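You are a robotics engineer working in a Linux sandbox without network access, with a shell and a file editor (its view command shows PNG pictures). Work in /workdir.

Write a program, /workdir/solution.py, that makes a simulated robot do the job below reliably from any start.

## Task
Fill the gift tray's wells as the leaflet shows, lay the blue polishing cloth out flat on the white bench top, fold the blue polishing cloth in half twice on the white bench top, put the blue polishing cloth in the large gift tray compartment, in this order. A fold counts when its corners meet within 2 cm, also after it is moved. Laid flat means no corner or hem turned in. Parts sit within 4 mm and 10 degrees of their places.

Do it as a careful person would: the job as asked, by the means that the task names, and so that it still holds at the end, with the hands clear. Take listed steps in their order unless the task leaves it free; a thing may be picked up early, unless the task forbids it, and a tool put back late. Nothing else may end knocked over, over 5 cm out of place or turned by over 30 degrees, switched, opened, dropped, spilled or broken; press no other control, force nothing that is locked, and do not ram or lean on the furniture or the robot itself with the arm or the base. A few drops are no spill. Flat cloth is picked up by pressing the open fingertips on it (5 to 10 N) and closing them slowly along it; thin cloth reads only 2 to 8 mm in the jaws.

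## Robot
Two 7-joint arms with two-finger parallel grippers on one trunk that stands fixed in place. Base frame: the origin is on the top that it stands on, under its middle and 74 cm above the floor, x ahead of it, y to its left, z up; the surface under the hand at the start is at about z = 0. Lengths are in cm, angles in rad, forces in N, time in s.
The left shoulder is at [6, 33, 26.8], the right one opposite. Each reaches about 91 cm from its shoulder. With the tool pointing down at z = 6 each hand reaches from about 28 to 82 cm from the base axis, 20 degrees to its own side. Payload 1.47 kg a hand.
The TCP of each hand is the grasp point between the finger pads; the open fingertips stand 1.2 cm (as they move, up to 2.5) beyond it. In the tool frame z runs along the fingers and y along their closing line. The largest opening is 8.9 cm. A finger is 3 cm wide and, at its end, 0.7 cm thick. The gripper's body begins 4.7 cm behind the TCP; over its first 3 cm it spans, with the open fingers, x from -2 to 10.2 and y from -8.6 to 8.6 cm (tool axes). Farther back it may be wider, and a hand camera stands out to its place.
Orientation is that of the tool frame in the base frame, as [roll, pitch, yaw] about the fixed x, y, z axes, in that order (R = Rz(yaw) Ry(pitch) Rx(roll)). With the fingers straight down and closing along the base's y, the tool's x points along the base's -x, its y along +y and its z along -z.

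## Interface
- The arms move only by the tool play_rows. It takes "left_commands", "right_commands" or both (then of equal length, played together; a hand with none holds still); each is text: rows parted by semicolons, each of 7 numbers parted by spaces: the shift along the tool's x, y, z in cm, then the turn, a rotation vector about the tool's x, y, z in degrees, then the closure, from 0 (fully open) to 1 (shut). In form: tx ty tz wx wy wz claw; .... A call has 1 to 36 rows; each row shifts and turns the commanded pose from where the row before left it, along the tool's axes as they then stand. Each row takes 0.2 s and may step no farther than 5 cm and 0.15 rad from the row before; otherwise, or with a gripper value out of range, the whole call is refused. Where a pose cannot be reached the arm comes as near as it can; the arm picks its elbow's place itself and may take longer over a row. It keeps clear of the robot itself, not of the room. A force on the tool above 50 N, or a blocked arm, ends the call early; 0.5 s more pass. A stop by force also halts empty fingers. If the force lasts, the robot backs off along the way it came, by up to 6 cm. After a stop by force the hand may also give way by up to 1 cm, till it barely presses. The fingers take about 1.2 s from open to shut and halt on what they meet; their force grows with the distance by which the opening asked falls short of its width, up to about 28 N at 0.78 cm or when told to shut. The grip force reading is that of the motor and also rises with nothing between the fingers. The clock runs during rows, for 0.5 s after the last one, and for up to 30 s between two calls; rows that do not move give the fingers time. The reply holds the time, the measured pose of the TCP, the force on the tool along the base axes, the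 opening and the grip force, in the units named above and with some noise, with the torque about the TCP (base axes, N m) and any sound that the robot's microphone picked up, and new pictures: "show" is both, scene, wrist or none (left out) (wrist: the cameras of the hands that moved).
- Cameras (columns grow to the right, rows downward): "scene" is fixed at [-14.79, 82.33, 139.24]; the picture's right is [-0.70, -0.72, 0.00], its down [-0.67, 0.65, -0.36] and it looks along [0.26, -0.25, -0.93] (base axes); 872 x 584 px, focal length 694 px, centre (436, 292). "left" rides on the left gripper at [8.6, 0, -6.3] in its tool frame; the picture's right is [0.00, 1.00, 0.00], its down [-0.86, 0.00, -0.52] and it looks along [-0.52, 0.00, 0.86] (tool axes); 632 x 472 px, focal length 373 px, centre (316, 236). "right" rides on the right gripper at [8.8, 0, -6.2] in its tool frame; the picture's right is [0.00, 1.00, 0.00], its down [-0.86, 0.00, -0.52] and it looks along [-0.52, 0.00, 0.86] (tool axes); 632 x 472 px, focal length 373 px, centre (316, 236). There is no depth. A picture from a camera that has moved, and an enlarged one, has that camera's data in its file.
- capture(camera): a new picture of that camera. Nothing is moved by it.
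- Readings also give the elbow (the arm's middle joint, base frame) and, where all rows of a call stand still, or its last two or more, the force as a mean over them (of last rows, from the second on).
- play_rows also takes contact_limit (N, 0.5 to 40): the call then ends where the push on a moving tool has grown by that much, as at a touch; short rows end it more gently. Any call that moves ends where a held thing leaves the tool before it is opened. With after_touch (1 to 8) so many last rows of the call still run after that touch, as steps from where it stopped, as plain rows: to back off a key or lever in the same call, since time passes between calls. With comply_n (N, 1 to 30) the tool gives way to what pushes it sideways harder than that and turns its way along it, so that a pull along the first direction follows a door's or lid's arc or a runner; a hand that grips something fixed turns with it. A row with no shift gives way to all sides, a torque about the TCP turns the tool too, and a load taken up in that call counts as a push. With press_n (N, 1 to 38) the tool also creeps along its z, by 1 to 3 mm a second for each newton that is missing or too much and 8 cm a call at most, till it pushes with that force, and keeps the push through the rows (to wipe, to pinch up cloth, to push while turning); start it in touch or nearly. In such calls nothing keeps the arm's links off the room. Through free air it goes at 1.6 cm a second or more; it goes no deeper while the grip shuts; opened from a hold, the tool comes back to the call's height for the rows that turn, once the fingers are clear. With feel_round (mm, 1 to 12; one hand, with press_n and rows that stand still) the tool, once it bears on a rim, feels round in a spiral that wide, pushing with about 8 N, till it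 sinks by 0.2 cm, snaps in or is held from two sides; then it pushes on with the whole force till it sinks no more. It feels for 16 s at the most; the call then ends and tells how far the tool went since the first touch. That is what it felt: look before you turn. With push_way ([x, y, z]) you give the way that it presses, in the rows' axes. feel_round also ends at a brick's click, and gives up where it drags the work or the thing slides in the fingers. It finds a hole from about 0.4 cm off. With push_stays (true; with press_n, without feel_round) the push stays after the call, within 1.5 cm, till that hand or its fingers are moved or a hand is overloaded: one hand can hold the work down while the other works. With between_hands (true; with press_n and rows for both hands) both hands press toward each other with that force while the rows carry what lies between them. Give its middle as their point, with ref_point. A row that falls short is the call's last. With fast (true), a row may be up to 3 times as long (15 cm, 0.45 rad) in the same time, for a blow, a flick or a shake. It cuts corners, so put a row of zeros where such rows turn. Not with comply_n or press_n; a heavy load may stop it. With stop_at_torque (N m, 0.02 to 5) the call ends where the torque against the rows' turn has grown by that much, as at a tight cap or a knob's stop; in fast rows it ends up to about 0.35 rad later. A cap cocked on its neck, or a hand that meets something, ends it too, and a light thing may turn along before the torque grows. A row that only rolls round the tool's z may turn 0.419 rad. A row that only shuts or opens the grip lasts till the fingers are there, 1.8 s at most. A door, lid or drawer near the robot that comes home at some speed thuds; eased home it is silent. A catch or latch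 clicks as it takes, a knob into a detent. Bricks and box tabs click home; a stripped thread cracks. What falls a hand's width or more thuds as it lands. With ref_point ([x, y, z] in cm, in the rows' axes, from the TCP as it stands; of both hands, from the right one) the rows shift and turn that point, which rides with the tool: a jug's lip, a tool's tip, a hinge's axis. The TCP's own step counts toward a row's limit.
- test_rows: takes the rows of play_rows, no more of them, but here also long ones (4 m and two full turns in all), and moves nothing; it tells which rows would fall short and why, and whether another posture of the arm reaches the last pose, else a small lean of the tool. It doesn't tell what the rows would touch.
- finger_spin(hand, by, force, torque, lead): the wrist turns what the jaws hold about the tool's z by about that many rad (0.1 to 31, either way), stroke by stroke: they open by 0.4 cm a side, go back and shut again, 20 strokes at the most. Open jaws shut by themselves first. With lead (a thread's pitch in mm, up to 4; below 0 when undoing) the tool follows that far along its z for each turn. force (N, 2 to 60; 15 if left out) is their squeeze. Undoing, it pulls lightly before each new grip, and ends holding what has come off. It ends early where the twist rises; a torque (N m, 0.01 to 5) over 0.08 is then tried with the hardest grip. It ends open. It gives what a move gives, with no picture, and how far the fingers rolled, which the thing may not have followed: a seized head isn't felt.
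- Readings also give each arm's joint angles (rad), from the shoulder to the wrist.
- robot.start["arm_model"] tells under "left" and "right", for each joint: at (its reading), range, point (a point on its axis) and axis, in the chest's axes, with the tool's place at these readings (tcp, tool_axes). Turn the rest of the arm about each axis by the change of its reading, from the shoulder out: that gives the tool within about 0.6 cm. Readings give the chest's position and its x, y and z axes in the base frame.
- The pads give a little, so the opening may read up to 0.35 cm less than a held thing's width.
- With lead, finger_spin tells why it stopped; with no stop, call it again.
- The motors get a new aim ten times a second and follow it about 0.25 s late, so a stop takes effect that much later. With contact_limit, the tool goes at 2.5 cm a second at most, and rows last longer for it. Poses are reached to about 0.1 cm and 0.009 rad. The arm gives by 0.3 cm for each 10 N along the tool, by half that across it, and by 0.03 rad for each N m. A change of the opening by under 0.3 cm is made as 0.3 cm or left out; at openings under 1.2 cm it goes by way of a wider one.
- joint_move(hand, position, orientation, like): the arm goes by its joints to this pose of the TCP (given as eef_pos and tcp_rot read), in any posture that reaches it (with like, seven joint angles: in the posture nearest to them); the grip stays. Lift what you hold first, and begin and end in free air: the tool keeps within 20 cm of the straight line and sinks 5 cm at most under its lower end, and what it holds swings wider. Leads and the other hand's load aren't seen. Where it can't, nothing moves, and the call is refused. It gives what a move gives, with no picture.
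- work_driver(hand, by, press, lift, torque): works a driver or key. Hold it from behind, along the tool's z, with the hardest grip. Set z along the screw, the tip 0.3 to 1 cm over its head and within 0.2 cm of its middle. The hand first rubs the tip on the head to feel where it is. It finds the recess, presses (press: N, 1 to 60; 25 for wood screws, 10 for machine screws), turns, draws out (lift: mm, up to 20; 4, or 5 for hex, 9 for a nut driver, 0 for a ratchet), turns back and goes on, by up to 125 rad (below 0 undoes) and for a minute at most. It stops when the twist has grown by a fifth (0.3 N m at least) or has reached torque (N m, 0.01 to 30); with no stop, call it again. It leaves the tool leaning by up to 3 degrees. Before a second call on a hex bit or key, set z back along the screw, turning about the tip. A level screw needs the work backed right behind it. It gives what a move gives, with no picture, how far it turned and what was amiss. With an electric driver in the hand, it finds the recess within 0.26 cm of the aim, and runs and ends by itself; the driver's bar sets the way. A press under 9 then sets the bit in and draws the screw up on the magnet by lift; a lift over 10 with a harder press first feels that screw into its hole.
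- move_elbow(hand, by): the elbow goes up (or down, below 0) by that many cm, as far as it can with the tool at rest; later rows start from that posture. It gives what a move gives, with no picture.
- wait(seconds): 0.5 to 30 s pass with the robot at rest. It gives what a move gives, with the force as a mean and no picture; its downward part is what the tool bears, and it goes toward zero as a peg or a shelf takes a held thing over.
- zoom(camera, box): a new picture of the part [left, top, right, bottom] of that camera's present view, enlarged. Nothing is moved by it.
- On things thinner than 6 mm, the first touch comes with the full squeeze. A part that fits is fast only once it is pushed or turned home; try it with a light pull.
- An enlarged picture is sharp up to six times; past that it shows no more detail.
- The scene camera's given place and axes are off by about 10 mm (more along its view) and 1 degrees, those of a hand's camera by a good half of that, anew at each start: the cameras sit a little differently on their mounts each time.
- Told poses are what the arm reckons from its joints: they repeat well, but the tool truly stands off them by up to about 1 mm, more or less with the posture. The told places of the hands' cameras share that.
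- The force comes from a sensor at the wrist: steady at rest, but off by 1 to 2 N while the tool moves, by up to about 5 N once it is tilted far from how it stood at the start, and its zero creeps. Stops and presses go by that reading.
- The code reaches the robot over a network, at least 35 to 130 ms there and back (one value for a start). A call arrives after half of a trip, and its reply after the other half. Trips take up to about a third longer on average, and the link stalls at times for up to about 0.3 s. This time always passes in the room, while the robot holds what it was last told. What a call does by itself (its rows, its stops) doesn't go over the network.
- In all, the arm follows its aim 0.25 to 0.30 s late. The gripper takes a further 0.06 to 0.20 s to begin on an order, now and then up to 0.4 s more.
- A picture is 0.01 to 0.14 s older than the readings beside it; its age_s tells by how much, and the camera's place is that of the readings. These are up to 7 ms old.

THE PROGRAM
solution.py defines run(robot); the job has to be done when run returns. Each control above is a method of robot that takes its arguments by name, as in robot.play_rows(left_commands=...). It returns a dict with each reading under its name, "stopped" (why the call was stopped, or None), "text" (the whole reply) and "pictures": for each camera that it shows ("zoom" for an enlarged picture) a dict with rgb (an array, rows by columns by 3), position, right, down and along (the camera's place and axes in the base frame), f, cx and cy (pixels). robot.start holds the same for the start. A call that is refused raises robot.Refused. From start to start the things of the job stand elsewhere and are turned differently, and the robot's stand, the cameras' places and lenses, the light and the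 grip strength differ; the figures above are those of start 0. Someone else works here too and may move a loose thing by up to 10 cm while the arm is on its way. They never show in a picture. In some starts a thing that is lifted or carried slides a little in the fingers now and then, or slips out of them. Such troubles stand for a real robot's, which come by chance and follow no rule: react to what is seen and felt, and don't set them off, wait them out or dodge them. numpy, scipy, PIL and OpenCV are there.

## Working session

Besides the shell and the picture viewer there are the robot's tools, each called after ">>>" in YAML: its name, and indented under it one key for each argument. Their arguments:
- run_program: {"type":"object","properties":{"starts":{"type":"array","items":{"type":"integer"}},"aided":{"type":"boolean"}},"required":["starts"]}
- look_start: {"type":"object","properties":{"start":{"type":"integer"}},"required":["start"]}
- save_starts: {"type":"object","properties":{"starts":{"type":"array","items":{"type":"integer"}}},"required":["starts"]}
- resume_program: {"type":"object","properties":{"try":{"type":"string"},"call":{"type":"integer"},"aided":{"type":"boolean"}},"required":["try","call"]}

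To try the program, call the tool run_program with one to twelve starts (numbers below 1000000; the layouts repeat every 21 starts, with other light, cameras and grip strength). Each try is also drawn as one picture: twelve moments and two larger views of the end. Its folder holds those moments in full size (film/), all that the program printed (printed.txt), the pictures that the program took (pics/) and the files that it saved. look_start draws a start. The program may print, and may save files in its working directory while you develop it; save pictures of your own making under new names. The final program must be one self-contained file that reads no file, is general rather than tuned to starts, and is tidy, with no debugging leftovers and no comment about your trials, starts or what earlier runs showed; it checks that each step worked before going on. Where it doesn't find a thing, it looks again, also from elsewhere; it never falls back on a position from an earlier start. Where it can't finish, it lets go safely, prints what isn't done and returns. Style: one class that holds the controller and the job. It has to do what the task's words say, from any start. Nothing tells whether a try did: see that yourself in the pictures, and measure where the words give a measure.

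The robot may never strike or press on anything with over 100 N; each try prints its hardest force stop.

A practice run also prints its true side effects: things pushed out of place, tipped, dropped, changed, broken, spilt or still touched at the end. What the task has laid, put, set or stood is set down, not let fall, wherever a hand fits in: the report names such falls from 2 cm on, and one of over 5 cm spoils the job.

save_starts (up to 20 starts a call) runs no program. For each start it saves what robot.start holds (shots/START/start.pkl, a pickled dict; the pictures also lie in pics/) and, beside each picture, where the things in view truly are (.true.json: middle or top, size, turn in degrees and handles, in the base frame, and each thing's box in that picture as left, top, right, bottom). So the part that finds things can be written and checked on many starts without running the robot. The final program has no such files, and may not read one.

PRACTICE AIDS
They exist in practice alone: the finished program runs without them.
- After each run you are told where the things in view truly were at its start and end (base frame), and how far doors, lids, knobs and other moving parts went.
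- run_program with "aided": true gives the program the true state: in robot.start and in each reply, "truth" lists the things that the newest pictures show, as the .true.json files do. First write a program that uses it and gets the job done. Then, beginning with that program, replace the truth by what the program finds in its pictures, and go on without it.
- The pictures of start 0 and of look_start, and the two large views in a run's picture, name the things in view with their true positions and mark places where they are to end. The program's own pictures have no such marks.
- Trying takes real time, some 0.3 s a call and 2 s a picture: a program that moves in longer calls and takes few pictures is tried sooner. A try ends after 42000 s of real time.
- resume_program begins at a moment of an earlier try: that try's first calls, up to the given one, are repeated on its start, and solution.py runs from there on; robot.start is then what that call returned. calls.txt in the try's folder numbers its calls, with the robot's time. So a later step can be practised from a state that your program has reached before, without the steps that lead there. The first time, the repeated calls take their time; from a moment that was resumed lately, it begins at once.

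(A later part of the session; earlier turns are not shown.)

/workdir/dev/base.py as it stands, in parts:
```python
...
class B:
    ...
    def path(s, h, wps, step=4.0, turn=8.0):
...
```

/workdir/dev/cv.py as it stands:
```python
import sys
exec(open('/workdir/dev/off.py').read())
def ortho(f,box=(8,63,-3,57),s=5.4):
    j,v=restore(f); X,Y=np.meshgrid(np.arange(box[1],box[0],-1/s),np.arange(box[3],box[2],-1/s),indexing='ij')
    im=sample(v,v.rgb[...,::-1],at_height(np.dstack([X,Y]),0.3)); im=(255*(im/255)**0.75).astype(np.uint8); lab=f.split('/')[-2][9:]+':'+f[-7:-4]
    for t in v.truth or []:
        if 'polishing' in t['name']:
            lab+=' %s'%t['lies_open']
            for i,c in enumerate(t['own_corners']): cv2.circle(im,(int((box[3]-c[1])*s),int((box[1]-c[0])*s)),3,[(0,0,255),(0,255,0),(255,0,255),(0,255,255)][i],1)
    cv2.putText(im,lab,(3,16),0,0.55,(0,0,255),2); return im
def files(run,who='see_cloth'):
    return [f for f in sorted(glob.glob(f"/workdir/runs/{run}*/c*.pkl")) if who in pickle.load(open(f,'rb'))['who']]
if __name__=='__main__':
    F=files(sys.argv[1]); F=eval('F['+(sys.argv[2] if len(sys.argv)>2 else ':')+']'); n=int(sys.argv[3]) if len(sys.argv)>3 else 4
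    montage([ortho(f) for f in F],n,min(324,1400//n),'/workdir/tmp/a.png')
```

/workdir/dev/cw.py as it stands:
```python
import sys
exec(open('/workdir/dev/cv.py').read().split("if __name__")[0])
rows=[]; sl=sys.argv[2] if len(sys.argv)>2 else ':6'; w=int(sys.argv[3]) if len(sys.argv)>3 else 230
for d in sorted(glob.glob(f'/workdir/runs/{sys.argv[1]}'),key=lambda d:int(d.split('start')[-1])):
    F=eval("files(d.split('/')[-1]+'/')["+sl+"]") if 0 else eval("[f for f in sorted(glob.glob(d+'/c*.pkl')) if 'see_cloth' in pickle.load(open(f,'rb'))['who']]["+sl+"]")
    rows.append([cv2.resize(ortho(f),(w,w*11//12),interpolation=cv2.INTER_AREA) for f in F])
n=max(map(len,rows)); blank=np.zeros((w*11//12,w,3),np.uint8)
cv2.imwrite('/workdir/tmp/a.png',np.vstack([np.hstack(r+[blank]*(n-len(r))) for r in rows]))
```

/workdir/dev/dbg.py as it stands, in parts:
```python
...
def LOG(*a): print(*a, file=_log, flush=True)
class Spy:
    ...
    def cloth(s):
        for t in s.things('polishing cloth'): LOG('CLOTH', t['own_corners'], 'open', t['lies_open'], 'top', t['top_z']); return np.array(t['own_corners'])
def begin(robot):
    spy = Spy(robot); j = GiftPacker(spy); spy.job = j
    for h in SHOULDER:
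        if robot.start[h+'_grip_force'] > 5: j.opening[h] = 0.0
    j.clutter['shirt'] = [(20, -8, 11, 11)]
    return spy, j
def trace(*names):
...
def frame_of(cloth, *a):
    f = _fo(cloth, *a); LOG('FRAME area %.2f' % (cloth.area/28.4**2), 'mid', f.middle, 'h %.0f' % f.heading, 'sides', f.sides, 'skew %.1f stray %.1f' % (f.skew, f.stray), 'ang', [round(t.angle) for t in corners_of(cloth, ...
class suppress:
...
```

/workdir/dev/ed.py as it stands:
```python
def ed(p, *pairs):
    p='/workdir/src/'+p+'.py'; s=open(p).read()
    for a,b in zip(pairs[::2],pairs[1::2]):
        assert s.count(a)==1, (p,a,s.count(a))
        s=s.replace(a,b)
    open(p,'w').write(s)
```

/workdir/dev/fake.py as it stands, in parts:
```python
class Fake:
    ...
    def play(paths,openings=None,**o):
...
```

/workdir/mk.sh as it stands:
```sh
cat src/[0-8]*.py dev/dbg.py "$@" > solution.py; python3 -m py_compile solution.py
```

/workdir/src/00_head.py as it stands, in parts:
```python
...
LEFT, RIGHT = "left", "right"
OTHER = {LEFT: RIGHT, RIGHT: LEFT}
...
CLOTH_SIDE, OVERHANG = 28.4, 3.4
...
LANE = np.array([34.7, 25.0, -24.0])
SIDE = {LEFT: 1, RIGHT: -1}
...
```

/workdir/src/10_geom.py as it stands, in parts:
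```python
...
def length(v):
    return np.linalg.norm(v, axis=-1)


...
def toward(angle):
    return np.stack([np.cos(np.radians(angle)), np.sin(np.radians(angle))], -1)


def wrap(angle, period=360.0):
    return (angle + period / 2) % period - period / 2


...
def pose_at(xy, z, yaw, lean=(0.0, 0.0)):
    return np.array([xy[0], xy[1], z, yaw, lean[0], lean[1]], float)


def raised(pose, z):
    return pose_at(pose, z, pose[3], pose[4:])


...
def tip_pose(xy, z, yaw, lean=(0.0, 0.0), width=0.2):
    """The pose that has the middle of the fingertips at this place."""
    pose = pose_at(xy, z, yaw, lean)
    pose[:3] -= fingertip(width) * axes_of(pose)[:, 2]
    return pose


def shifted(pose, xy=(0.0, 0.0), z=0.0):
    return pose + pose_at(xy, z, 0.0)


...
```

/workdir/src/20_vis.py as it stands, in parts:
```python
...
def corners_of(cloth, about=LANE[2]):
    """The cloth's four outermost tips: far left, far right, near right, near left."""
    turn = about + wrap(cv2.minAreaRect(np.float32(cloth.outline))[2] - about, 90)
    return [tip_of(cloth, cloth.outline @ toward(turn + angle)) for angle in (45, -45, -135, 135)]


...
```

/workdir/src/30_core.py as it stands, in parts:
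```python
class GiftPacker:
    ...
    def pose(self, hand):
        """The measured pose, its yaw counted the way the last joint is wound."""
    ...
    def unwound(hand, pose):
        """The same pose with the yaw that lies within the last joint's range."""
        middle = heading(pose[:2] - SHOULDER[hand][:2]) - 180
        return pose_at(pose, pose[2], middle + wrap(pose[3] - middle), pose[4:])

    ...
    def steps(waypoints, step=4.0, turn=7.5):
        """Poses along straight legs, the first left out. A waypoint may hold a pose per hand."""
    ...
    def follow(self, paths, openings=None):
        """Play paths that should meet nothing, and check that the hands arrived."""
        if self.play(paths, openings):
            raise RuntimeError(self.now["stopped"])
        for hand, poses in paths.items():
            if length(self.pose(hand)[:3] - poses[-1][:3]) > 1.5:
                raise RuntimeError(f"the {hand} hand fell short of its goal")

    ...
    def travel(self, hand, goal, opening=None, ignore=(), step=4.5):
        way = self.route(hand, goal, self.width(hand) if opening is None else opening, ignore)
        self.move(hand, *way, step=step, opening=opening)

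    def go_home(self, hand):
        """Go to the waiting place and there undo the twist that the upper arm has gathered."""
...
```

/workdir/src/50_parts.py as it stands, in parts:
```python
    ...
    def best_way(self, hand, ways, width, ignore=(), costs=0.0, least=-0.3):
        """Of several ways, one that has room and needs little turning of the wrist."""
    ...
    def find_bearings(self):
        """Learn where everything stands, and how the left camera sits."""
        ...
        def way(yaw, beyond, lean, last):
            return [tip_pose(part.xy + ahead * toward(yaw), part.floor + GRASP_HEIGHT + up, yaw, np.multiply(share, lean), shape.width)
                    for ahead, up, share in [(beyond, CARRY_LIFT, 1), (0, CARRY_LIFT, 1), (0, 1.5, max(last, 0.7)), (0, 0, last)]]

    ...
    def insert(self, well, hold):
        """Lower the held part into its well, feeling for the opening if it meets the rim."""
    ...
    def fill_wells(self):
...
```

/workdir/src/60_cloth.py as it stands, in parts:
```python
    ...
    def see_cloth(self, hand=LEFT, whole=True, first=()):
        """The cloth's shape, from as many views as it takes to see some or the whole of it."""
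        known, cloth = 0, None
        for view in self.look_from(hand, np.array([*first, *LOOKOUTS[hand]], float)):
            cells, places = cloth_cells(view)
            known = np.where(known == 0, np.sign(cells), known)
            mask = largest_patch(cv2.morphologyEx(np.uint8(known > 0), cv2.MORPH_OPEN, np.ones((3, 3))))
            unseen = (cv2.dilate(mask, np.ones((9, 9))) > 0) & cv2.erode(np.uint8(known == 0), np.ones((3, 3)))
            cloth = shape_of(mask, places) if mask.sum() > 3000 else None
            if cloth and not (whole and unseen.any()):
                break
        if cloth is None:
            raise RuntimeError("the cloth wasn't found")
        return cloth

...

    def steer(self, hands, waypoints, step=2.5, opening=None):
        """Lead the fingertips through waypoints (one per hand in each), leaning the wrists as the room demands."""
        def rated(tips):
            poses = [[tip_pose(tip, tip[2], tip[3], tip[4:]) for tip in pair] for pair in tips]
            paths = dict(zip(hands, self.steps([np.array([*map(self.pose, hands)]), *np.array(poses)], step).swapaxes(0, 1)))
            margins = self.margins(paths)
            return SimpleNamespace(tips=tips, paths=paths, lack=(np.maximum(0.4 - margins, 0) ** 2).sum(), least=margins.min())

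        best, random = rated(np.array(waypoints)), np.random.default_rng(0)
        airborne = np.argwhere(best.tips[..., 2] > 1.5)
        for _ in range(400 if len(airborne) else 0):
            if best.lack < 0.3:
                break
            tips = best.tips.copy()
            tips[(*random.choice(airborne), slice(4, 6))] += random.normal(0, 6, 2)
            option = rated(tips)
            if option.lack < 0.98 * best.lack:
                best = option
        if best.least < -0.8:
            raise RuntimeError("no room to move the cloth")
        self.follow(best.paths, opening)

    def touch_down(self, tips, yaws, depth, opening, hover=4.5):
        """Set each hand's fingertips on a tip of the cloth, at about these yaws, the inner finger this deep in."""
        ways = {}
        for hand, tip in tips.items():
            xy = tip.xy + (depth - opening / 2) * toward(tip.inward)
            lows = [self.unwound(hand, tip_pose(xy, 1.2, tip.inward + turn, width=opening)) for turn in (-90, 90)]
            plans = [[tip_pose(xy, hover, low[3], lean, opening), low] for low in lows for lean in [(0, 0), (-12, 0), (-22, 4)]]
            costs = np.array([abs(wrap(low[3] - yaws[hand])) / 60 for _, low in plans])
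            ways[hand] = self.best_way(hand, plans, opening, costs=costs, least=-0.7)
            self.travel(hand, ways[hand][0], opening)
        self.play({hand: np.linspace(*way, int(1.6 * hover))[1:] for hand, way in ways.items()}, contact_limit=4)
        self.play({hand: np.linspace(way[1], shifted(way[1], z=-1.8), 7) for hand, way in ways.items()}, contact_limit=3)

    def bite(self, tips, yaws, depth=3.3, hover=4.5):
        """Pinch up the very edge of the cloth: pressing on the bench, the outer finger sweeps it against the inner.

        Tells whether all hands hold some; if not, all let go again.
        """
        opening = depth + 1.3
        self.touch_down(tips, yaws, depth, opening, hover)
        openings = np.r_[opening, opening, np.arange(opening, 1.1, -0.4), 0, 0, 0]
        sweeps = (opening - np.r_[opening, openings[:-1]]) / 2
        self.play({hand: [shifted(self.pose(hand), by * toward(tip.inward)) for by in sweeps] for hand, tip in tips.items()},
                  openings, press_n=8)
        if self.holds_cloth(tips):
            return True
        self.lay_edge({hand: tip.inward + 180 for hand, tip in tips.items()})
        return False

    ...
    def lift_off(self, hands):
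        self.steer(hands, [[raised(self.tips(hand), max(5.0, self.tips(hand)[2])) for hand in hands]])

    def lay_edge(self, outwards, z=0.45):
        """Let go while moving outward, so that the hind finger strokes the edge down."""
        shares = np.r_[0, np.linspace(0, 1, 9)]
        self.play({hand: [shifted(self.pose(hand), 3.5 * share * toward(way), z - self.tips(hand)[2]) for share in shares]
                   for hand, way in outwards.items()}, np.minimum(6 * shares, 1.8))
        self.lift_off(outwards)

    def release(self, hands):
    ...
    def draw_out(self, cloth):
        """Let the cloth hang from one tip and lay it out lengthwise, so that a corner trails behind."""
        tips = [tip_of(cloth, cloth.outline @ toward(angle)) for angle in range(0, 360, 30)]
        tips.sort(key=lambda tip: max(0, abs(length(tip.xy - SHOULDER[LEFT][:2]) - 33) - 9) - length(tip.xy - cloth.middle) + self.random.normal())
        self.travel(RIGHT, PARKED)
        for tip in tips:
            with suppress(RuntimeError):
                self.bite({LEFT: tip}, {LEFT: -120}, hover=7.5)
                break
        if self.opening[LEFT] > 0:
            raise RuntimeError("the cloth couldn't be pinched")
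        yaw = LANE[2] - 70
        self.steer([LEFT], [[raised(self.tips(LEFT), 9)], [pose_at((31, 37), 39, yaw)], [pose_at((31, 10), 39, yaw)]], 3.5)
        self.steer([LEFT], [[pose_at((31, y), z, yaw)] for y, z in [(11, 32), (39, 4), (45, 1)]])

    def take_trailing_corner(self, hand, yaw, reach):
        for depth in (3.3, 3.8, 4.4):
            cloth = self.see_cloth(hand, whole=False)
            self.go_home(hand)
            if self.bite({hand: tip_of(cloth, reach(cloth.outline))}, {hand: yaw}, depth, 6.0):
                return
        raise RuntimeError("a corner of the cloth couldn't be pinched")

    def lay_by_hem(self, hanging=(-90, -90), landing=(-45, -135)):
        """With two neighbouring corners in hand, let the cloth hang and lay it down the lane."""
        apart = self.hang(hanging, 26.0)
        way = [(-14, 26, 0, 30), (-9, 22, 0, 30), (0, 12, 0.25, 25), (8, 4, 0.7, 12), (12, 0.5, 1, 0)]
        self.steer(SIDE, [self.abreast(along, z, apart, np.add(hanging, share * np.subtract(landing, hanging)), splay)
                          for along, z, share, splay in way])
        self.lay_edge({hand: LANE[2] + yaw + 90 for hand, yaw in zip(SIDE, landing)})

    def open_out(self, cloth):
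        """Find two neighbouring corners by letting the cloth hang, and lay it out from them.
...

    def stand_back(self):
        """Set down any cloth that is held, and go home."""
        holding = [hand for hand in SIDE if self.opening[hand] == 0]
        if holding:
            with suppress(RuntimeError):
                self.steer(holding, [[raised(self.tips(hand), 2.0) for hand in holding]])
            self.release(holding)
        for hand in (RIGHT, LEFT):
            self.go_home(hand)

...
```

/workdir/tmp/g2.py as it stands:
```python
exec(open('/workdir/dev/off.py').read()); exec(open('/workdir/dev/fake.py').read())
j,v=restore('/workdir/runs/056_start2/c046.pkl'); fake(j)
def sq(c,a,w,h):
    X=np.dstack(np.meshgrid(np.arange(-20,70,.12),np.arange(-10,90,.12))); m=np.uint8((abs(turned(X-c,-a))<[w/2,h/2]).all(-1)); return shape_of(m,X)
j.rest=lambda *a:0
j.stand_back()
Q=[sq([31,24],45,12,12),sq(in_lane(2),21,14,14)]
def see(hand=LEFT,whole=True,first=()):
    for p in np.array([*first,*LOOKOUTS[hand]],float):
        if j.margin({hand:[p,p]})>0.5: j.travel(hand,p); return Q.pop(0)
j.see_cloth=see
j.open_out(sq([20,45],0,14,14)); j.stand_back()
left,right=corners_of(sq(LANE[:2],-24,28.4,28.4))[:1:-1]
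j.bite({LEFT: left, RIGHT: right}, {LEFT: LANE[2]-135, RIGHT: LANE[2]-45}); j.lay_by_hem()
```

View /workdir/tmp/a.png

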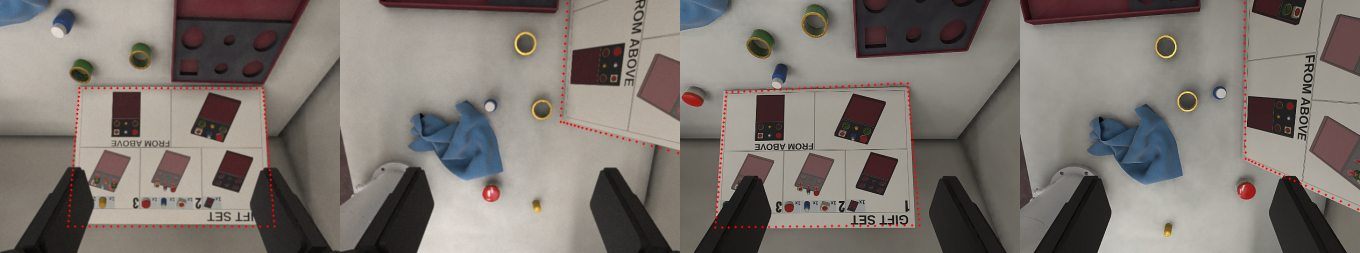

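```bash
cd /workdir && python3 - <<'E'
import sys; sys.path.insert(0,'dev')
from ed import ed
s=open('src/60_cloth.py').read()
def cut(a,b): return s[s.index('    def '+a+'('):s.index('    def '+b+'(')]
ed('60_cloth',cut('steer','bite'),'''    def steer(self, hands, waypoints, step=2.5, opening=None):
        """Lead the fingertips through waypoints (one per hand in each), turning and leaning the wrists as the room demands."""
        def rated(tips):
            poses = [[tip_pose(tip, max(tip[2], 0.4 + 0.02 * length(tip[4:])), tip[3], tip[4:]) for tip in pair] for pair in tips]
            paths = dict(zip(hands, self.steps([np.array([*map(self.pose, hands)]), *np.array(poses)], step).swapaxes(0, 1)))
            margins = self.margins(paths, opening)
            return SimpleNamespace(tips=tips, paths=paths, lack=(np.maximum(0.5 - margins, 0) ** 2).sum(), least=margins.min())

        best = rated(np.array(waypoints))
        for _ in range(400):
            if best.lack < 0.3:
                break
            tips = best.tips.copy()
            tips[self.random.integers(len(tips)), self.random.integers(len(hands)), 3:] += self.random.normal(0, 5, 3)
            option = rated(tips)
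            if option.lack < 0.95 * best.lack:
                best = option
        if best.least < -0.8:
            raise RuntimeError("no room to move the cloth")
        self.follow(best.paths, opening)

    def touch_down(self, tips, yaws, depth, opening, stroke, hover=4.5):
        """Set the fingertips on tips of the cloth, the inner finger this deep in, with room for an inward stroke."""
        ways = {}
        for hand, tip in tips.items():
            xy = tip.xy + (depth - opening / 2) * toward(tip.inward)
            lows = [self.unwound(hand, tip_pose(xy, 0.9, tip.inward + turn, width=opening)) for turn in (-90, 90, -110, -70)]
            plans = [[tip_pose(xy, hover, low[3], lean, opening), low, shifted(low, stroke * toward(tip.inward), -0.7)]
                     for low in lows for lean in [(0, 0), (-12, 0), (-22, 4)]]
            costs = [abs(wrap(low[3] - yaws[hand])) / 30 + abs(wrap(low[3] - tip.inward, 90)) / 10 for _, low, _ in plans]
            ways[hand] = self.best_way(hand, plans, opening, costs=np.array(costs), least=-0.7)[:2]
            self.travel(hand, ways[hand][0], opening)
        self.play({hand: np.linspace(*way, int(1.6 * hover))[1:] for hand, way in ways.items()}, contact_limit=4)
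        self.play({hand: np.linspace(way[1], shifted(way[1], z=-1.5), 6) for hand, way in ways.items()}, contact_limit=3)

''',
"self.touch_down(tips, yaws, depth, opening, hover)","self.touch_down(tips, yaws, depth, opening, opening / 2, hover)",
"np.r_[opening, opening, np.arange(opening, 1.1, -0.4), 0, 0, 0]","np.r_[[opening] * 3, np.arange(opening, 1.1, -0.4), 0, 0, 0]",
cut('lay_edge','release'),'''    def lay_edge(self, outwards, z=0.45):
        """Let go and move outward, so that the hind finger strokes the edge down."""
        ends = [shifted(raised(self.tips(hand), z), 3.5 * toward(way)) for hand, way in outwards.items()]
        self.steer(outwards, [ends], 0.5, 1.8)
        self.lift_off(outwards)

''',
"[pose_at((31, 37), 39, yaw)], [pose_at((31, 10), 39, yaw)]","[pose_at((31, 37), 42, yaw)], [pose_at((33, 4), 42, yaw)]",
"[[pose_at((31, y), z, yaw)] for y, z in [(11, 32), (39, 4), (45, 1)]]","[[pose_at((33, y), z, yaw)] for y, z in [(12, 36), (44, 4), (50, 1)]]",
cut('smooth','stand_back'),'''    def iron(self, left, right):
        """Stroke two opposite corners flat, each while the other hand holds the cloth down."""
        tips, yaws = {LEFT: left, RIGHT: right}, dict.fromkeys(SIDE, -190)
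        self.touch_down({RIGHT: right}, yaws, 4.5, 0.1, -7.0)
        for hand, tip in tips.items():
            self.touch_down({LEFT: left}, yaws, 4.5, 0.1, -7.0)
            self.play({OTHER[hand]: [self.pose(OTHER[hand])] * 4}, press_n=10, push_stays=True)
            stroke = np.r_[0, 0, 0, np.linspace(0, -7, 12)]
            self.play({hand: [shifted(self.pose(hand), by * toward(tip.inward)) for by in stroke]}, press_n=4)
            self.lift_off([LEFT])
        self.lift_off([RIGHT])

''')
E
cat > dev/e30.py <<'E'
def relay(j, cloth):
    left, right = corners_of(cloth)[:1:-1]
    if j.bite({LEFT: left, RIGHT: right}, {LEFT: LANE[2]-135, RIGHT: LANE[2]-45}): j.lay_by_hem()
@guarded
def run(robot):
    s, j = begin(robot); j.clutter = {}
    trace('hang', 'bite')
    j.find_bearings(); j.fill_wells(); j.go_home(LEFT); j.clutter.pop('cloth')
    LOG('FILLED', j.filled); ironed = False; n = 0
    for k in range(8):
        j.stand_back(); cloth = j.see_cloth(); frame_of(cloth); c = corners_of(cloth); left, right = c[:1:-1]
        if k == 7 or n == 2: break
        with suppress(RuntimeError):
            if cloth.area > 0.93*CLOTH_SIDE**2 and not ironed:
                ironed = True; n += 1; j.iron(*c[::2]); j.stand_back(); j.iron(*c[::-2]); continue
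            ironed = False
            if cloth.area > 0.5*CLOTH_SIDE**2 and length(left.xy-right.xy) > 18: relay(j, cloth)
            else: j.open_out(cloth)
E
sed -i "s#056_start2/c046.pkl#061_start4/c187.pkl#" tmp/g2.py; cat >> tmp/g2.py <<'E'
j.stand_back(); c=corners_of(sq(LANE[:2]+[1,0.5],-24,28.4,28.4)); j.iron(*c[::2]); j.stand_back(); j.iron(*c[::-2])
E
python3 tmp/g2.py 2>&1 | tr -s ' ' | grep -E "m=(-|0)|Error|^\[|^[1-9]"; sh mk.sh dev/e30.py
```

```text
0s open_out>hang m=-0.5 [ 26 46 31 -94 12 27] [ 14 17 31 -144 -12 -27]
1s open_out>steer m=0.4 [ 51 30 3 -84 -24 -4] [ 40 4 3 -144 -18 8]
0s open_out>release m=0.5 [ 51 30 3 -84 -24 -4]
0s release>lift_off>steer m=0.0 [ 51 30 7 -80 -24 -6]
0s _gh>travel m=0.3 [ 32 58 24 -135 0 0]
AttributeError: 'NoneType' object has no attribute 'outline'
```

```bash
cd /workdir && python3 - <<'E'
import sys; sys.path.insert(0,'dev')
from ed import ed
ed('60_cloth',"""            cloth = self.see_cloth(hand, whole=False)
            self.go_home(hand)
""","""            cloth = self.see_cloth(hand, whole=False)
""","""        known, cloth = 0, None
""","""        known, cloth = 0, None
        self.go_home(hand)
""","""        if cloth is None:
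            raise RuntimeError("the cloth wasn't found")
""","""        self.go_home(hand)
        if cloth is None:
            raise RuntimeError("the cloth wasn't found")
""")
s=open('tmp/g2.py').read()
s=s.replace("    for p in np.array([*first","    j.go_home(hand)\n    for p in np.array([*first").replace("j.travel(hand,p); return","j.travel(hand,p); j.go_home(hand); return")
open('tmp/g2.py','w').write(s)
E
python3 tmp/g2.py 2>&1 | tr -s ' ' | grep -E "m=(-|0)|Error|^\[|^[1-9]"; sh mk.sh dev/e30.py
```

```text
0s open_out>hang m=-0.5 [ 26 46 31 -94 12 27] [ 14 17 31 -144 -12 -27]
1s open_out>steer m=0.4 [ 51 30 3 -84 -24 -4] [ 40 4 3 -144 -18 8]
0s open_out>release m=0.5 [ 51 30 3 -84 -24 -4]
0s release>lift_off>steer m=0.0 [ 51 30 7 -80 -24 -6]
0s _gh>travel m=0.3 [ 32 58 24 -135 0 0]
0s touch_down>travel m=0.8 [ 28 28 8 -114 0 0]
0s out>take_trailing_corner>bite>touch_down m=-0.5 [ 28 28 3 -114 0 0]
0s out>take_trailing_corner>bite>touch_down m=-0.5 [ 28 28 2 -114 0 0]
0s open_out>take_trailing_corner>bite m=-0.3 [ 31 27 2 -114 0 0]
0s open_out>lay_by_hem>hang m=0.5 [ 26 44 31 -114 12 27] [ 14 19 31 -204 -12 -27]
0s open_out>lay_by_hem>steer m=0.1 [ 50 31 3 -73 -6 -4] [ 40 8 3 -204 0 0]
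0s lay_by_hem>lay_edge>steer m=-0.0 [ 53 32 3 -62 -10 -11] [ 39 5 3 -203 0 2]
1s lay_edge>lift_off>steer m=0.2 [ 53 32 7 -78 -27 -6] [ 39 4 8 -210 -3 -4]
0s _gh>travel m=0.8 [ 27 -4 26 -120 0 0]
0s _gh>travel m=0.2 [ 32 58 24 -135 0 0]
0s touch_down>travel m=-0.2 [ 17 18 7 -69 0 0]
0s bite>touch_down m=-0.2 [ 28 43 3 -159 0 0] [ 17 18 3 -69 0 0]
0s bite>touch_down m=-0.2 [ 28 43 2 -159 0 0] [ 17 18 2 -69 0 0]
0s bite m=-0.2 [ 29 41 2 -159 0 0] [ 19 19 2 -69 0 0]
0s lay_by_hem>hang m=0.5 [ 26 44 31 -114 12 27] [ 14 19 31 -114 -12 -27]
0s lay_by_hem>steer m=0.0 [ 51 31 3 -63 3 2] [ 40 8 3 -159 0 0]
0s lay_by_hem>lay_edge>steer m=0.4 [ 53 32 3 -55 -14 -7] [ 41 4 3 -159 0 0]
0s lay_edge>lift_off>steer m=0.2 [ 53 33 7 -48 -16 4] [ 41 4 7 -151 -9 -16]
[-0.77 -0.38 0. 2.38 0. 1.14 0.02]
[ 50. 31. 7. -250. 0. 0.] joint 9.6 room -2.2 clutter 34.3 all -2.2 [-0.23 0.45 0.22 2.09 -0.17 0.62 -1.11]
[ 50. 31. 7. -250. -12. 0.] joint 7.2 room -1.6 clutter 32.4 all -1.6 [-0.19 0.45 0.18 2.09 -0.13 0.61 -1.13]
[ 49. 31. 7. -250. -22. 4.] joint 5.8 room -0.9 clutter 31.1 all -0.9 [ 0.08 0.44 -0.09 2.09 0.07 0.61 -1.28]
[ 50. 31. 7. -70. 0. 0.] joint 8.3 room -4.2 clutter 32.1 all -4.2 [-0.51 0.5 0.51 2.08 -0.4 0.65 2.19]
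[ 50. 31. 7. -70. -12. 0.] joint 7.3 room -4.2 clutter 32.0 all -4.2 [-0.54 0.51 0.54 2.08 -0.43 0.66 2.21]
[ 49. 31. 7. -70. -22. 4.] joint 5.6 room -4.2 clutter 30.5 all -4.2 [-0.18 0.45 0.17 2.09 -0.13 0.61 2. ]
RuntimeError: no room for the left hand
```

```bash
cd /workdir && python3 - <<'E'
import sys; sys.path.insert(0,'dev')
from ed import ed
s=open('src/60_cloth.py').read()
def cut(a,b): return s[s.index('    def '+a+'('):s.index('    def '+b+'(')]
ed('60_cloth',cut('touch_down','bite'),'''    def touch_down(self, tips, yaws, depth, opening, stroke, hover=4.5, slants=(0,)):
        """Set the fingertips on tips of the cloth, the inner finger this deep in, with room for an inward stroke."""
        ways = {}
        for hand, tip in tips.items():
            inward = toward(tip.inward)
            xy = tip.xy + (depth - opening / 2) * inward
            lows = [self.unwound(hand, tip_pose(xy, 0.9, tip.inward + turn, slant * inward, opening))
                    for turn in (-90, 90, -110, -70) for slant in slants]
            plans = [[tip_pose(xy, hover, low[3], low[4:] + lean, opening), low, shifted(low, stroke * inward, -0.7)]
                     for low in lows for lean in [(0, 0), (-12, 0), (-22, 4)]]
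            costs = [abs(wrap(low[3] - yaws[hand])) / 30 + abs(wrap(low[3] - tip.inward, 90)) / 10 for _, low, _ in plans]
            ways[hand] = self.best_way(hand, plans, opening, costs=np.array(costs), least=-0.7)[:2]
            self.travel(hand, ways[hand][0], opening)
        self.play({hand: np.linspace(*way, int(1.6 * hover))[1:] for hand, way in ways.items()}, contact_limit=4)
        self.play({hand: np.linspace(way[1], shifted(way[1], z=-1.5), 6) for hand, way in ways.items()}, contact_limit=3)

''',cut('iron','stand_back'),'''    def iron(self, left, right):
        """Stroke two opposite corners flat, each while the other hand holds the cloth down."""
        def put(hand, tip):
            self.touch_down({hand: tip}, {hand: tip.inward}, 4.5, 0.1, -7.0, 3.0, (0, 14, 28))

        put(RIGHT, right)
        for hand, tip in zip(SIDE, (left, right)):
            put(LEFT, left)
            self.play({OTHER[hand]: [self.pose(OTHER[hand])] * 4}, press_n=10, push_stays=True)
            stroke = np.r_[0, 0, 0, np.linspace(0, -7, 12)]
            self.play({hand: [shifted(self.pose(hand), by * toward(tip.inward)) for by in stroke]}, press_n=4)
            self.lift_off([LEFT])
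        self.lift_off([RIGHT])

''')
E
python3 tmp/g2.py 2>&1 | tr -s ' ' | tail -42 | grep -E "m=(-|0)|Error|^\[|^[1-9]"; sh mk.sh dev/e30.py
```

```text
0s bite m=-0.2 [ 29 41 2 -159 0 0] [ 19 19 2 -69 0 0]
0s lay_by_hem>hang m=0.5 [ 26 44 31 -114 12 27] [ 14 19 31 -114 -12 -27]
0s lay_by_hem>steer m=0.0 [ 51 31 3 -63 3 2] [ 40 8 3 -159 0 0]
0s lay_by_hem>lay_edge>steer m=0.4 [ 53 32 3 -55 -14 -7] [ 41 4 3 -159 0 0]
0s lay_edge>lift_off>steer m=0.2 [ 53 33 7 -48 -16 4] [ 41 4 7 -151 -9 -16]
0s touch_down>travel m=0.9 [ 49 31 5 -250 -26 -10]
0s iron>put>touch_down m=0.6 [ 49 31 3 -250 -26 -10]
0s iron>put>touch_down m=0.6 [ 49 31 2 -250 -26 -10]
0s iron m=0.7 [ 56 33 2 -250 -26 -10]
0s iron>lift_off>steer m=0.4 [ 56 33 7 -250 -26 -10]
0s iron>lift_off>steer m=0.4 [ 49 31 7 -267 -22 2]
0s _gh>travel m=0.1 [ 32 58 24 -135 0 0]
0s touch_down>travel m=0.6 [ 41 12 5 -159 -10 26]
0s iron>put>touch_down m=0.9 [ 41 12 3 -159 -10 26]
0s iron m=-0.1 [ 43 6 2 -159 -10 26]
0s iron>lift_off>steer m=0.2 [ 43 6 7 -167 -18 27]
```

>>> run_program:
  starts: [4,11,14,16,17,18]
  aided: true

```text
start 4: the program ran to its end; ended at 263 s after 179 calls; force stops 0; side effects: none; picture: runs/062_start4/film.png
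truly, at the start (base frame, cm): gift tray middle [17.0, 79.8, 1.1], turned -86.0 degrees; napkin ring middle [31.5, 54.1, 1.4], turned -62.0 degrees; thimble middle [26.7, 22.9, 1.4], turned -83.0 degrees; napkin ring middle [27.5, 64.3, 1.4], turned -63.0 degrees; pill pot middle [44.6, 34.2, 1.6], turned -109.0 degrees; polish phial middle [37.8, 55.9, 2.6], turned -105.0 degrees; brooch mount middle [9.8, 95.5, 1.3], turned -82.0 degrees; blue polishing cloth middle [19.5, 44.7, 1.6], its own corners [[13.7, 49.4, 0.1], [9.6, 43.4, 1.0], [29.2, 41.0, 0.1], [22.7, 53.4, 0.1]], 26% lying open; white bench top top [29.6, 19.2, 0.0], turned -90.0 degrees; large gift tray compartment top [10.7, 79.3, 0.4], turned -86.0 degrees; yellow t-shirt middle [19.9, -7.1, 3.2], its own corners (two of the hem, then the upper outer ends) [[12.0, -7.5, 0.1], [19.2, -6.7, 0.1], [24.8, -16.9, 0.1], [14.4, 0.6, 0.1]], the middle of its top edge [28.3, -9.3, 0.5], 20% lying open
truly, at the end (base frame, cm): gift tray middle [17.0, 79.8, 1.1], turned -86.0 degrees; napkin ring middle [36.8, 49.3, 1.9], turned 161.0 degrees; thimble middle [23.5, 80.3, 1.9], turned -23.0 degrees; napkin ring middle [23.0, 86.6, 1.9], turned -78.0 degrees; pill pot middle [29.1, 87.0, 2.1], turned -165.0 degrees; polish phial middle [29.7, 80.8, 3.1], turned -106.0 degrees; brooch mount middle [30.1, 74.4, 1.8], turned -86.0 degrees; blue polishing cloth middle [19.5, 44.7, 1.6], its own corners [[13.7, 49.4, 0.1], [9.6, 43.4, 1.0], [29.2, 41.0, 0.1], [22.7, 53.4, 0.1]], 26% lying open; white bench top top [29.6, 19.2, 0.0], turned -90.0 degrees; large gift tray compartment top [10.7, 79.3, 0.4], turned -86.0 degrees; yellow t-shirt middle [19.9, -7.1, 3.2], its own corners (two of the hem, then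 the upper outer ends) [[12.0, -7.5, 0.1], [19.2, -6.7, 0.1], [24.8, -16.9, 0.1], [14.4, 0.6, 0.1]], the middle of its top edge [28.3, -9.3, 0.5], 20% lying open; leaflet middle [52.6, 62.2, 13.3], turned -88.0 degrees
FAIL RuntimeError('no upright ring was found')

start 11: the program ran to its end; ended at 674 s after 347 calls; force stops 0; side effects: none; picture: runs/062_start11/film.png
truly, at the start (base frame, cm): gift tray middle [15.0, 78.2, 1.1], turned -91.0 degrees; napkin ring middle [26.8, 54.3, 1.4], turned -104.0 degrees; napkin ring middle [35.7, 69.5, 1.4], turned -110.0 degrees; pill pot middle [29.1, 33.1, 1.6], turned -98.0 degrees; polish phial middle [34.8, 62.6, 2.6], turned -94.0 degrees; brooch mount middle [25.1, 95.2, 1.3], turned -101.0 degrees; blue polishing cloth middle [19.5, 44.7, 1.6], its own corners [[13.7, 49.4, 0.1], [9.6, 43.4, 1.0], [29.2, 41.0, 0.1], [22.7, 53.4, 0.1]], 26% lying open; white bench top top [29.6, 19.2, 0.0], turned -90.0 degrees; large gift tray compartment top [8.7, 78.4, 0.4], turned -91.0 degrees; yellow t-shirt middle [19.9, -7.1, 3.2], its own corners (two of the hem, then the upper outer ends) [[12.0, -7.5, 0.1], [19.2, -6.7, 0.1], [24.8, -16.9, 0.1], [14.4, 0.6, 0.1]], the middle of its top edge [28.3, -9.3, 0.5], 20% lying open
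truly, at the end (base frame, cm): gift tray middle [15.0, 78.2, 1.1], turned -91.0 degrees; blue polishing cloth middle [36.3, 25.7, 0.1], its own corners [[30.0, 45.4, 1.1], [53.1, 31.3, 1.4], [42.4, 6.6, 1.3], [17.8, 20.0, 1.3]], 97% lying open; white bench top top [29.6, 19.2, 0.0], turned -90.0 degrees; yellow t-shirt middle [19.9, -7.1, 3.2], its own corners (two of the hem, then the upper outer ends) [[12.0, -7.5, 0.1], [19.2, -6.7, 0.1], [24.8, -16.9, 0.1], [14.4, 0.6, 0.1]], the middle of its top edge [28.3, -9.3, 0.5], 20% lying open; leaflet middle [52.1, 68.8, 13.3], turned -87.0 degrees

start 14: the program ran to its end; ended at 617 s after 340 calls; force stops 0; side effects: none; picture: runs/062_start14/film.png
truly, at the start (base frame, cm): gift tray middle [14.9, 71.1, 1.1], turned -92.0 degrees; napkin ring middle [36.1, 49.4, 1.4], turned -109.0 degrees; thimble middle [30.4, 24.3, 1.4], turned -89.0 degrees; napkin ring middle [36.3, 67.4, 1.4], turned -83.0 degrees; pill pot middle [30.4, 31.7, 1.6], turned -124.0 degrees; polish phial middle [35.7, 58.0, 2.6], turned -80.0 degrees; brooch mount middle [3.9, 86.7, 1.3], turned -104.0 degrees; blue polishing cloth middle [19.5, 44.7, 1.6], its own corners [[13.7, 49.4, 0.1], [9.6, 43.4, 1.0], [29.2, 41.0, 0.1], [22.7, 53.4, 0.1]], 26% lying open; white bench top top [29.6, 19.2, 0.0], turned -90.0 degrees; large gift tray compartment top [8.7, 71.3, 0.4], turned -92.0 degrees; yellow t-shirt middle [19.9, -7.1, 3.2], its own corners (two of the hem, then the upper outer ends) [[12.0, -7.5, 0.1], [19.2, -6.7, 0.1], [24.8, -16.9, 0.1], [14.4, 0.6, 0.1]], the middle of its top edge [28.3, -9.3, 0.5], 20% lying open
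truly, at the end (base frame, cm): gift tray middle [15.0, 71.1, 1.1], turned -92.0 degrees; blue polishing cloth middle [31.1, 26.0, 0.2], its own corners [[13.4, 17.0, 0.1], [39.8, 9.8, 0.6], [48.9, 34.3, 0.1], [22.9, 43.3, 0.8]], 87% lying open; white bench top top [29.6, 19.2, 0.0], turned -90.0 degrees; yellow t-shirt middle [19.9, -7.1, 3.2], its own corners (two of the hem, then the upper outer ends) [[12.0, -7.5, 0.1], [19.2, -6.7, 0.1], [24.8, -16.9, 0.1], [14.4, 0.6, 0.1]], the middle of its top edge [28.3, -9.3, 0.5], 20% lying open; leaflet middle [51.6, 63.0, 13.3], turned -90.0 degrees

start 16: the program ran to its end; ended at 566 s after 306 calls; force stops 0; side effects: none; picture: runs/062_start16/film.png
truly, at the start (base frame, cm): gift tray middle [16.3, 73.0, 1.1], turned -93.0 degrees; napkin ring middle [37.4, 50.3, 1.4], turned -74.0 degrees; thimble middle [35.0, 39.5, 1.4], turned -111.0 degrees; napkin ring middle [25.9, 58.0, 1.4], turned -98.0 degrees; pill pot middle [29.4, 51.1, 1.6], turned -95.0 degrees; polish phial middle [38.1, 60.3, 2.6], turned -76.0 degrees; brooch mount middle [20.4, 88.4, 1.3], turned -129.0 degrees; blue polishing cloth middle [19.5, 44.7, 1.6], its own corners [[13.6, 49.4, 0.1], [9.6, 43.4, 1.0], [29.2, 41.0, 0.1], [22.7, 53.4, 0.1]], 26% lying open; white bench top top [29.6, 19.2, 0.0], turned -90.0 degrees; large gift tray compartment top [10.0, 73.3, 0.4], turned -93.0 degrees; yellow t-shirt middle [19.9, -7.1, 3.2], its own corners (two of the hem, then the upper outer ends) [[12.0, -7.5, 0.1], [19.2, -6.7, 0.1], [24.8, -16.9, 0.1], [14.4, 0.6, 0.1]], the middle of its top edge [28.3, -9.3, 0.5], 20% lying open
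truly, at the end (base frame, cm): gift tray middle [16.3, 72.9, 1.1], turned -94.0 degrees; napkin ring middle [22.5, 66.1, 1.9], turned -106.0 degrees; brooch mount middle [28.6, 65.8, 1.8], turned -93.0 degrees; blue polishing cloth middle [49.8, 29.7, 1.4], its own corners [[39.9, 20.3, 0.1], [42.3, 30.7, 0.1], [52.9, 42.3, 0.6], [57.2, 32.8, 2.3]], 30% lying open; white bench top top [29.6, 19.2, 0.0], turned -90.0 degrees; yellow t-shirt middle [19.9, -7.1, 3.2], its own corners (two of the hem, then the upper outer ends) [[12.0, -7.5, 0.1], [19.2, -6.7, 0.1], [24.8, -16.9, 0.1], [14.4, 0.6, 0.1]], the middle of its top edge [28.3, -9.3, 0.5], 20% lying open; leaflet middle [51.7, 71.3, 13.3], turned -92.0 degrees

start 17: the program ran to its end; ended at 629 s after 331 calls; force stops 0; side effects: none; picture: runs/062_start17/film.png
truly, at the start (base frame, cm): gift tray middle [15.7, 77.0, 1.1], turned -93.0 degrees; napkin ring middle [45.7, 46.1, 1.4], turned -96.0 degrees; thimble middle [33.4, 24.6, 1.4], turned -91.0 degrees; napkin ring middle [30.7, 56.6, 1.4], turned -63.0 degrees; pill pot middle [37.7, 43.9, 1.6], turned -99.0 degrees; polish phial middle [39.3, 59.9, 2.6], turned -77.0 degrees; brooch mount middle [25.5, 94.2, 1.3], turned -112.0 degrees; blue polishing cloth middle [19.5, 44.7, 1.6], its own corners [[13.6, 49.4, 0.1], [9.6, 43.4, 1.0], [29.2, 41.0, 0.1], [22.7, 53.4, 0.1]], 26% lying open; white bench top top [29.6, 19.2, 0.0], turned -90.0 degrees; large gift tray compartment top [9.5, 77.3, 0.4], turned -93.0 degrees; yellow t-shirt middle [19.9, -7.1, 3.2], its own corners (two of the hem, then the upper outer ends) [[12.0, -7.5, 0.1], [19.2, -6.7, 0.1], [24.8, -16.9, 0.1], [14.4, 0.6, 0.1]], the middle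 of its top edge [28.3, -9.3, 0.5], 20% lying open
truly, at the end (base frame, cm): gift tray middle [15.8, 77.0, 1.1], turned -93.0 degrees; napkin ring middle [22.0, 70.3, 1.9], turned -95.0 degrees; thimble middle [22.4, 76.6, 1.9], turned -106.0 degrees; napkin ring middle [22.7, 83.1, 1.9], turned -77.0 degrees; pill pot middle [28.7, 82.7, 2.1], turned 156.0 degrees; polish phial middle [28.5, 76.4, 3.1], turned -77.0 degrees; brooch mount middle [28.1, 70.0, 1.8], turned -93.0 degrees; blue polishing cloth middle [33.6, 20.4, 0.2], its own corners [[40.3, 1.0, 1.0], [15.5, 14.5, 0.7], [26.0, 39.9, 0.3], [49.9, 26.3, 1.7]], 88% lying open; white bench top top [29.6, 19.2, 0.0], turned -90.0 degrees; large gift tray compartment top [9.5, 77.3, 0.4], turned -93.0 degrees; yellow t-shirt middle [19.9, -7.1, 3.2], its own corners (two of the hem, then the upper outer ends) [[12.0, -7.5, 0.1], [19.2, -6.7, 0.1], [24.8, -16.9, 0.1], [14.4, 0.6, 0.1]], the middle of its top edge [28.3, -9.3, 0.5], 20% lying open; leaflet middle [52.6, 74.1, 13.3], turned -91.0 degrees

start 18: the program ran to its end; ended at 632 s after 321 calls; force stops 0; side effects: none; picture: runs/062_start18/film.png
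truly, at the start (base frame, cm): gift tray middle [14.7, 68.6, 1.1], turned -81.0 degrees; napkin ring middle [48.5, 38.5, 1.4], turned -78.0 degrees; thimble middle [37.7, 27.0, 1.4], turned -66.0 degrees; napkin ring middle [36.2, 68.7, 1.4], turned -73.0 degrees; pill pot middle [38.9, 44.3, 1.6], turned -122.0 degrees; polish phial middle [30.5, 49.9, 2.6], turned -78.0 degrees; brooch mount middle [13.7, 90.0, 1.3], turned -102.0 degrees; blue polishing cloth middle [19.5, 44.7, 1.6], its own corners [[13.7, 49.4, 0.1], [9.6, 43.4, 1.0], [29.2, 41.0, 0.1], [22.7, 53.4, 0.1]], 26% lying open; white bench top top [29.6, 19.2, 0.0], turned -90.0 degrees; large gift tray compartment top [8.5, 67.6, 0.4], turned -81.0 degrees; yellow t-shirt middle [19.9, -7.1, 3.2], its own corners (two of the hem, then the upper outer ends) [[12.0, -7.5, 0.1], [19.2, -6.7, 0.1], [24.8, -16.9, 0.1], [14.4, 0.6, 0.1]], the middle of its top edge [28.3, -9.3, 0.5], 20% lying open
truly, at the end (base frame, cm): gift tray middle [14.7, 68.6, 1.1], turned -81.0 degrees; brooch mount middle [28.3, 64.2, 1.8], turned -81.0 degrees; blue polishing cloth middle [33.2, 25.3, 0.2], its own corners [[38.2, 7.3, 0.1], [14.6, 19.9, 0.8], [28.4, 44.1, 0.4], [52.3, 30.7, 1.2]], 89% lying open; white bench top top [29.6, 19.2, 0.0], turned -90.0 degrees; yellow t-shirt middle [19.9, -7.1, 3.2], its own corners (two of the hem, then the upper outer ends) [[12.0, -7.5, 0.1], [19.2, -6.7, 0.1], [24.8, -16.9, 0.1], [14.4, 0.6, 0.1]], the middle of its top edge [28.3, -9.3, 0.5], 20% lying open; leaflet middle [50.6, 73.0, 13.3], turned -89.0 degrees
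```

```bash
cd /workdir && cat > s.sh <<'E'
for d in $(ls -d runs/$1 | sort -t t -k3 -n); do echo "== ${d#runs/}"; sed -n '/FILLED/,$p' $d/log.txt | grep -E "${2:-FRAME|= (hang|bite F)|!!|Error}" | sed -E 's/([0-9]\.[0-9])[0-9]([] ])/\1\2/g' | tr -s ' ' | cut -c1-150; done
E
python3 dev/cw.py '062_*' 1:9 175; sh s.sh '062_*' '= bite F|!!|Error'
```

```text
== 062_start4
== 062_start11
 !! stopped in row 12 (left hand): the held thing left the tool; the commanded pose is now the measured one
 !! SUPPRESSED stopped in row 12 (left hand): the held thing left the tool; the commanded pose is now the measured one ['run', 'open_out', 'lay_by_hem
 !! SUPPRESSED no room for the right hand ['run', 'iron', 'put', 'touch_down', 'best_way']
 !! SUPPRESSED no room for the left hand ['run', 'iron', 'put', 'touch_down', 'best_way']
== 062_start14
== 062_start16
 !! SUPPRESSED no room for the right hand ['run', 'iron', 'put', 'touch_down', 'best_way']
 !! SUPPRESSED no room for the right hand ['run', 'iron', 'put', 'touch_down', 'best_way']
== 062_start17
 !! right hand OOR: row 8 (row 8: the arm would meet the other arm; short by 1.0 cm and 0.017 rad)
== 062_start18
 !! SUPPRESSED no room for the right hand ['run', 'open_out', 'take_trailing_corner', 'g', 'bite', 'touch_down', 'best_way']
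 !! right hand OOR: row 13 (row 13: the arm would meet the robot's body; short by 0.3 cm and 0.0 rad)
 !! right hand OOR: row 1 (row 1: the arm would meet the other arm; short by 2.1 cm and 0.0 rad)
 !! SUPPRESSED the right hand fell short of its goal ['run', 'iron', 'lift_off', 'steer', 'follow']
 !! right hand OOR: row 12 (row 12: the arm would meet the robot's body; short by 0.3 cm and 0.0 rad)
 !! right hand OOR: row 1 (row 1: the arm would meet the other arm; short by 1.7 cm and 0.0 rad)
 !! SUPPRESSED the right hand fell short of its goal ['run', 'iron', 'lift_off', 'steer', 'follow']
```

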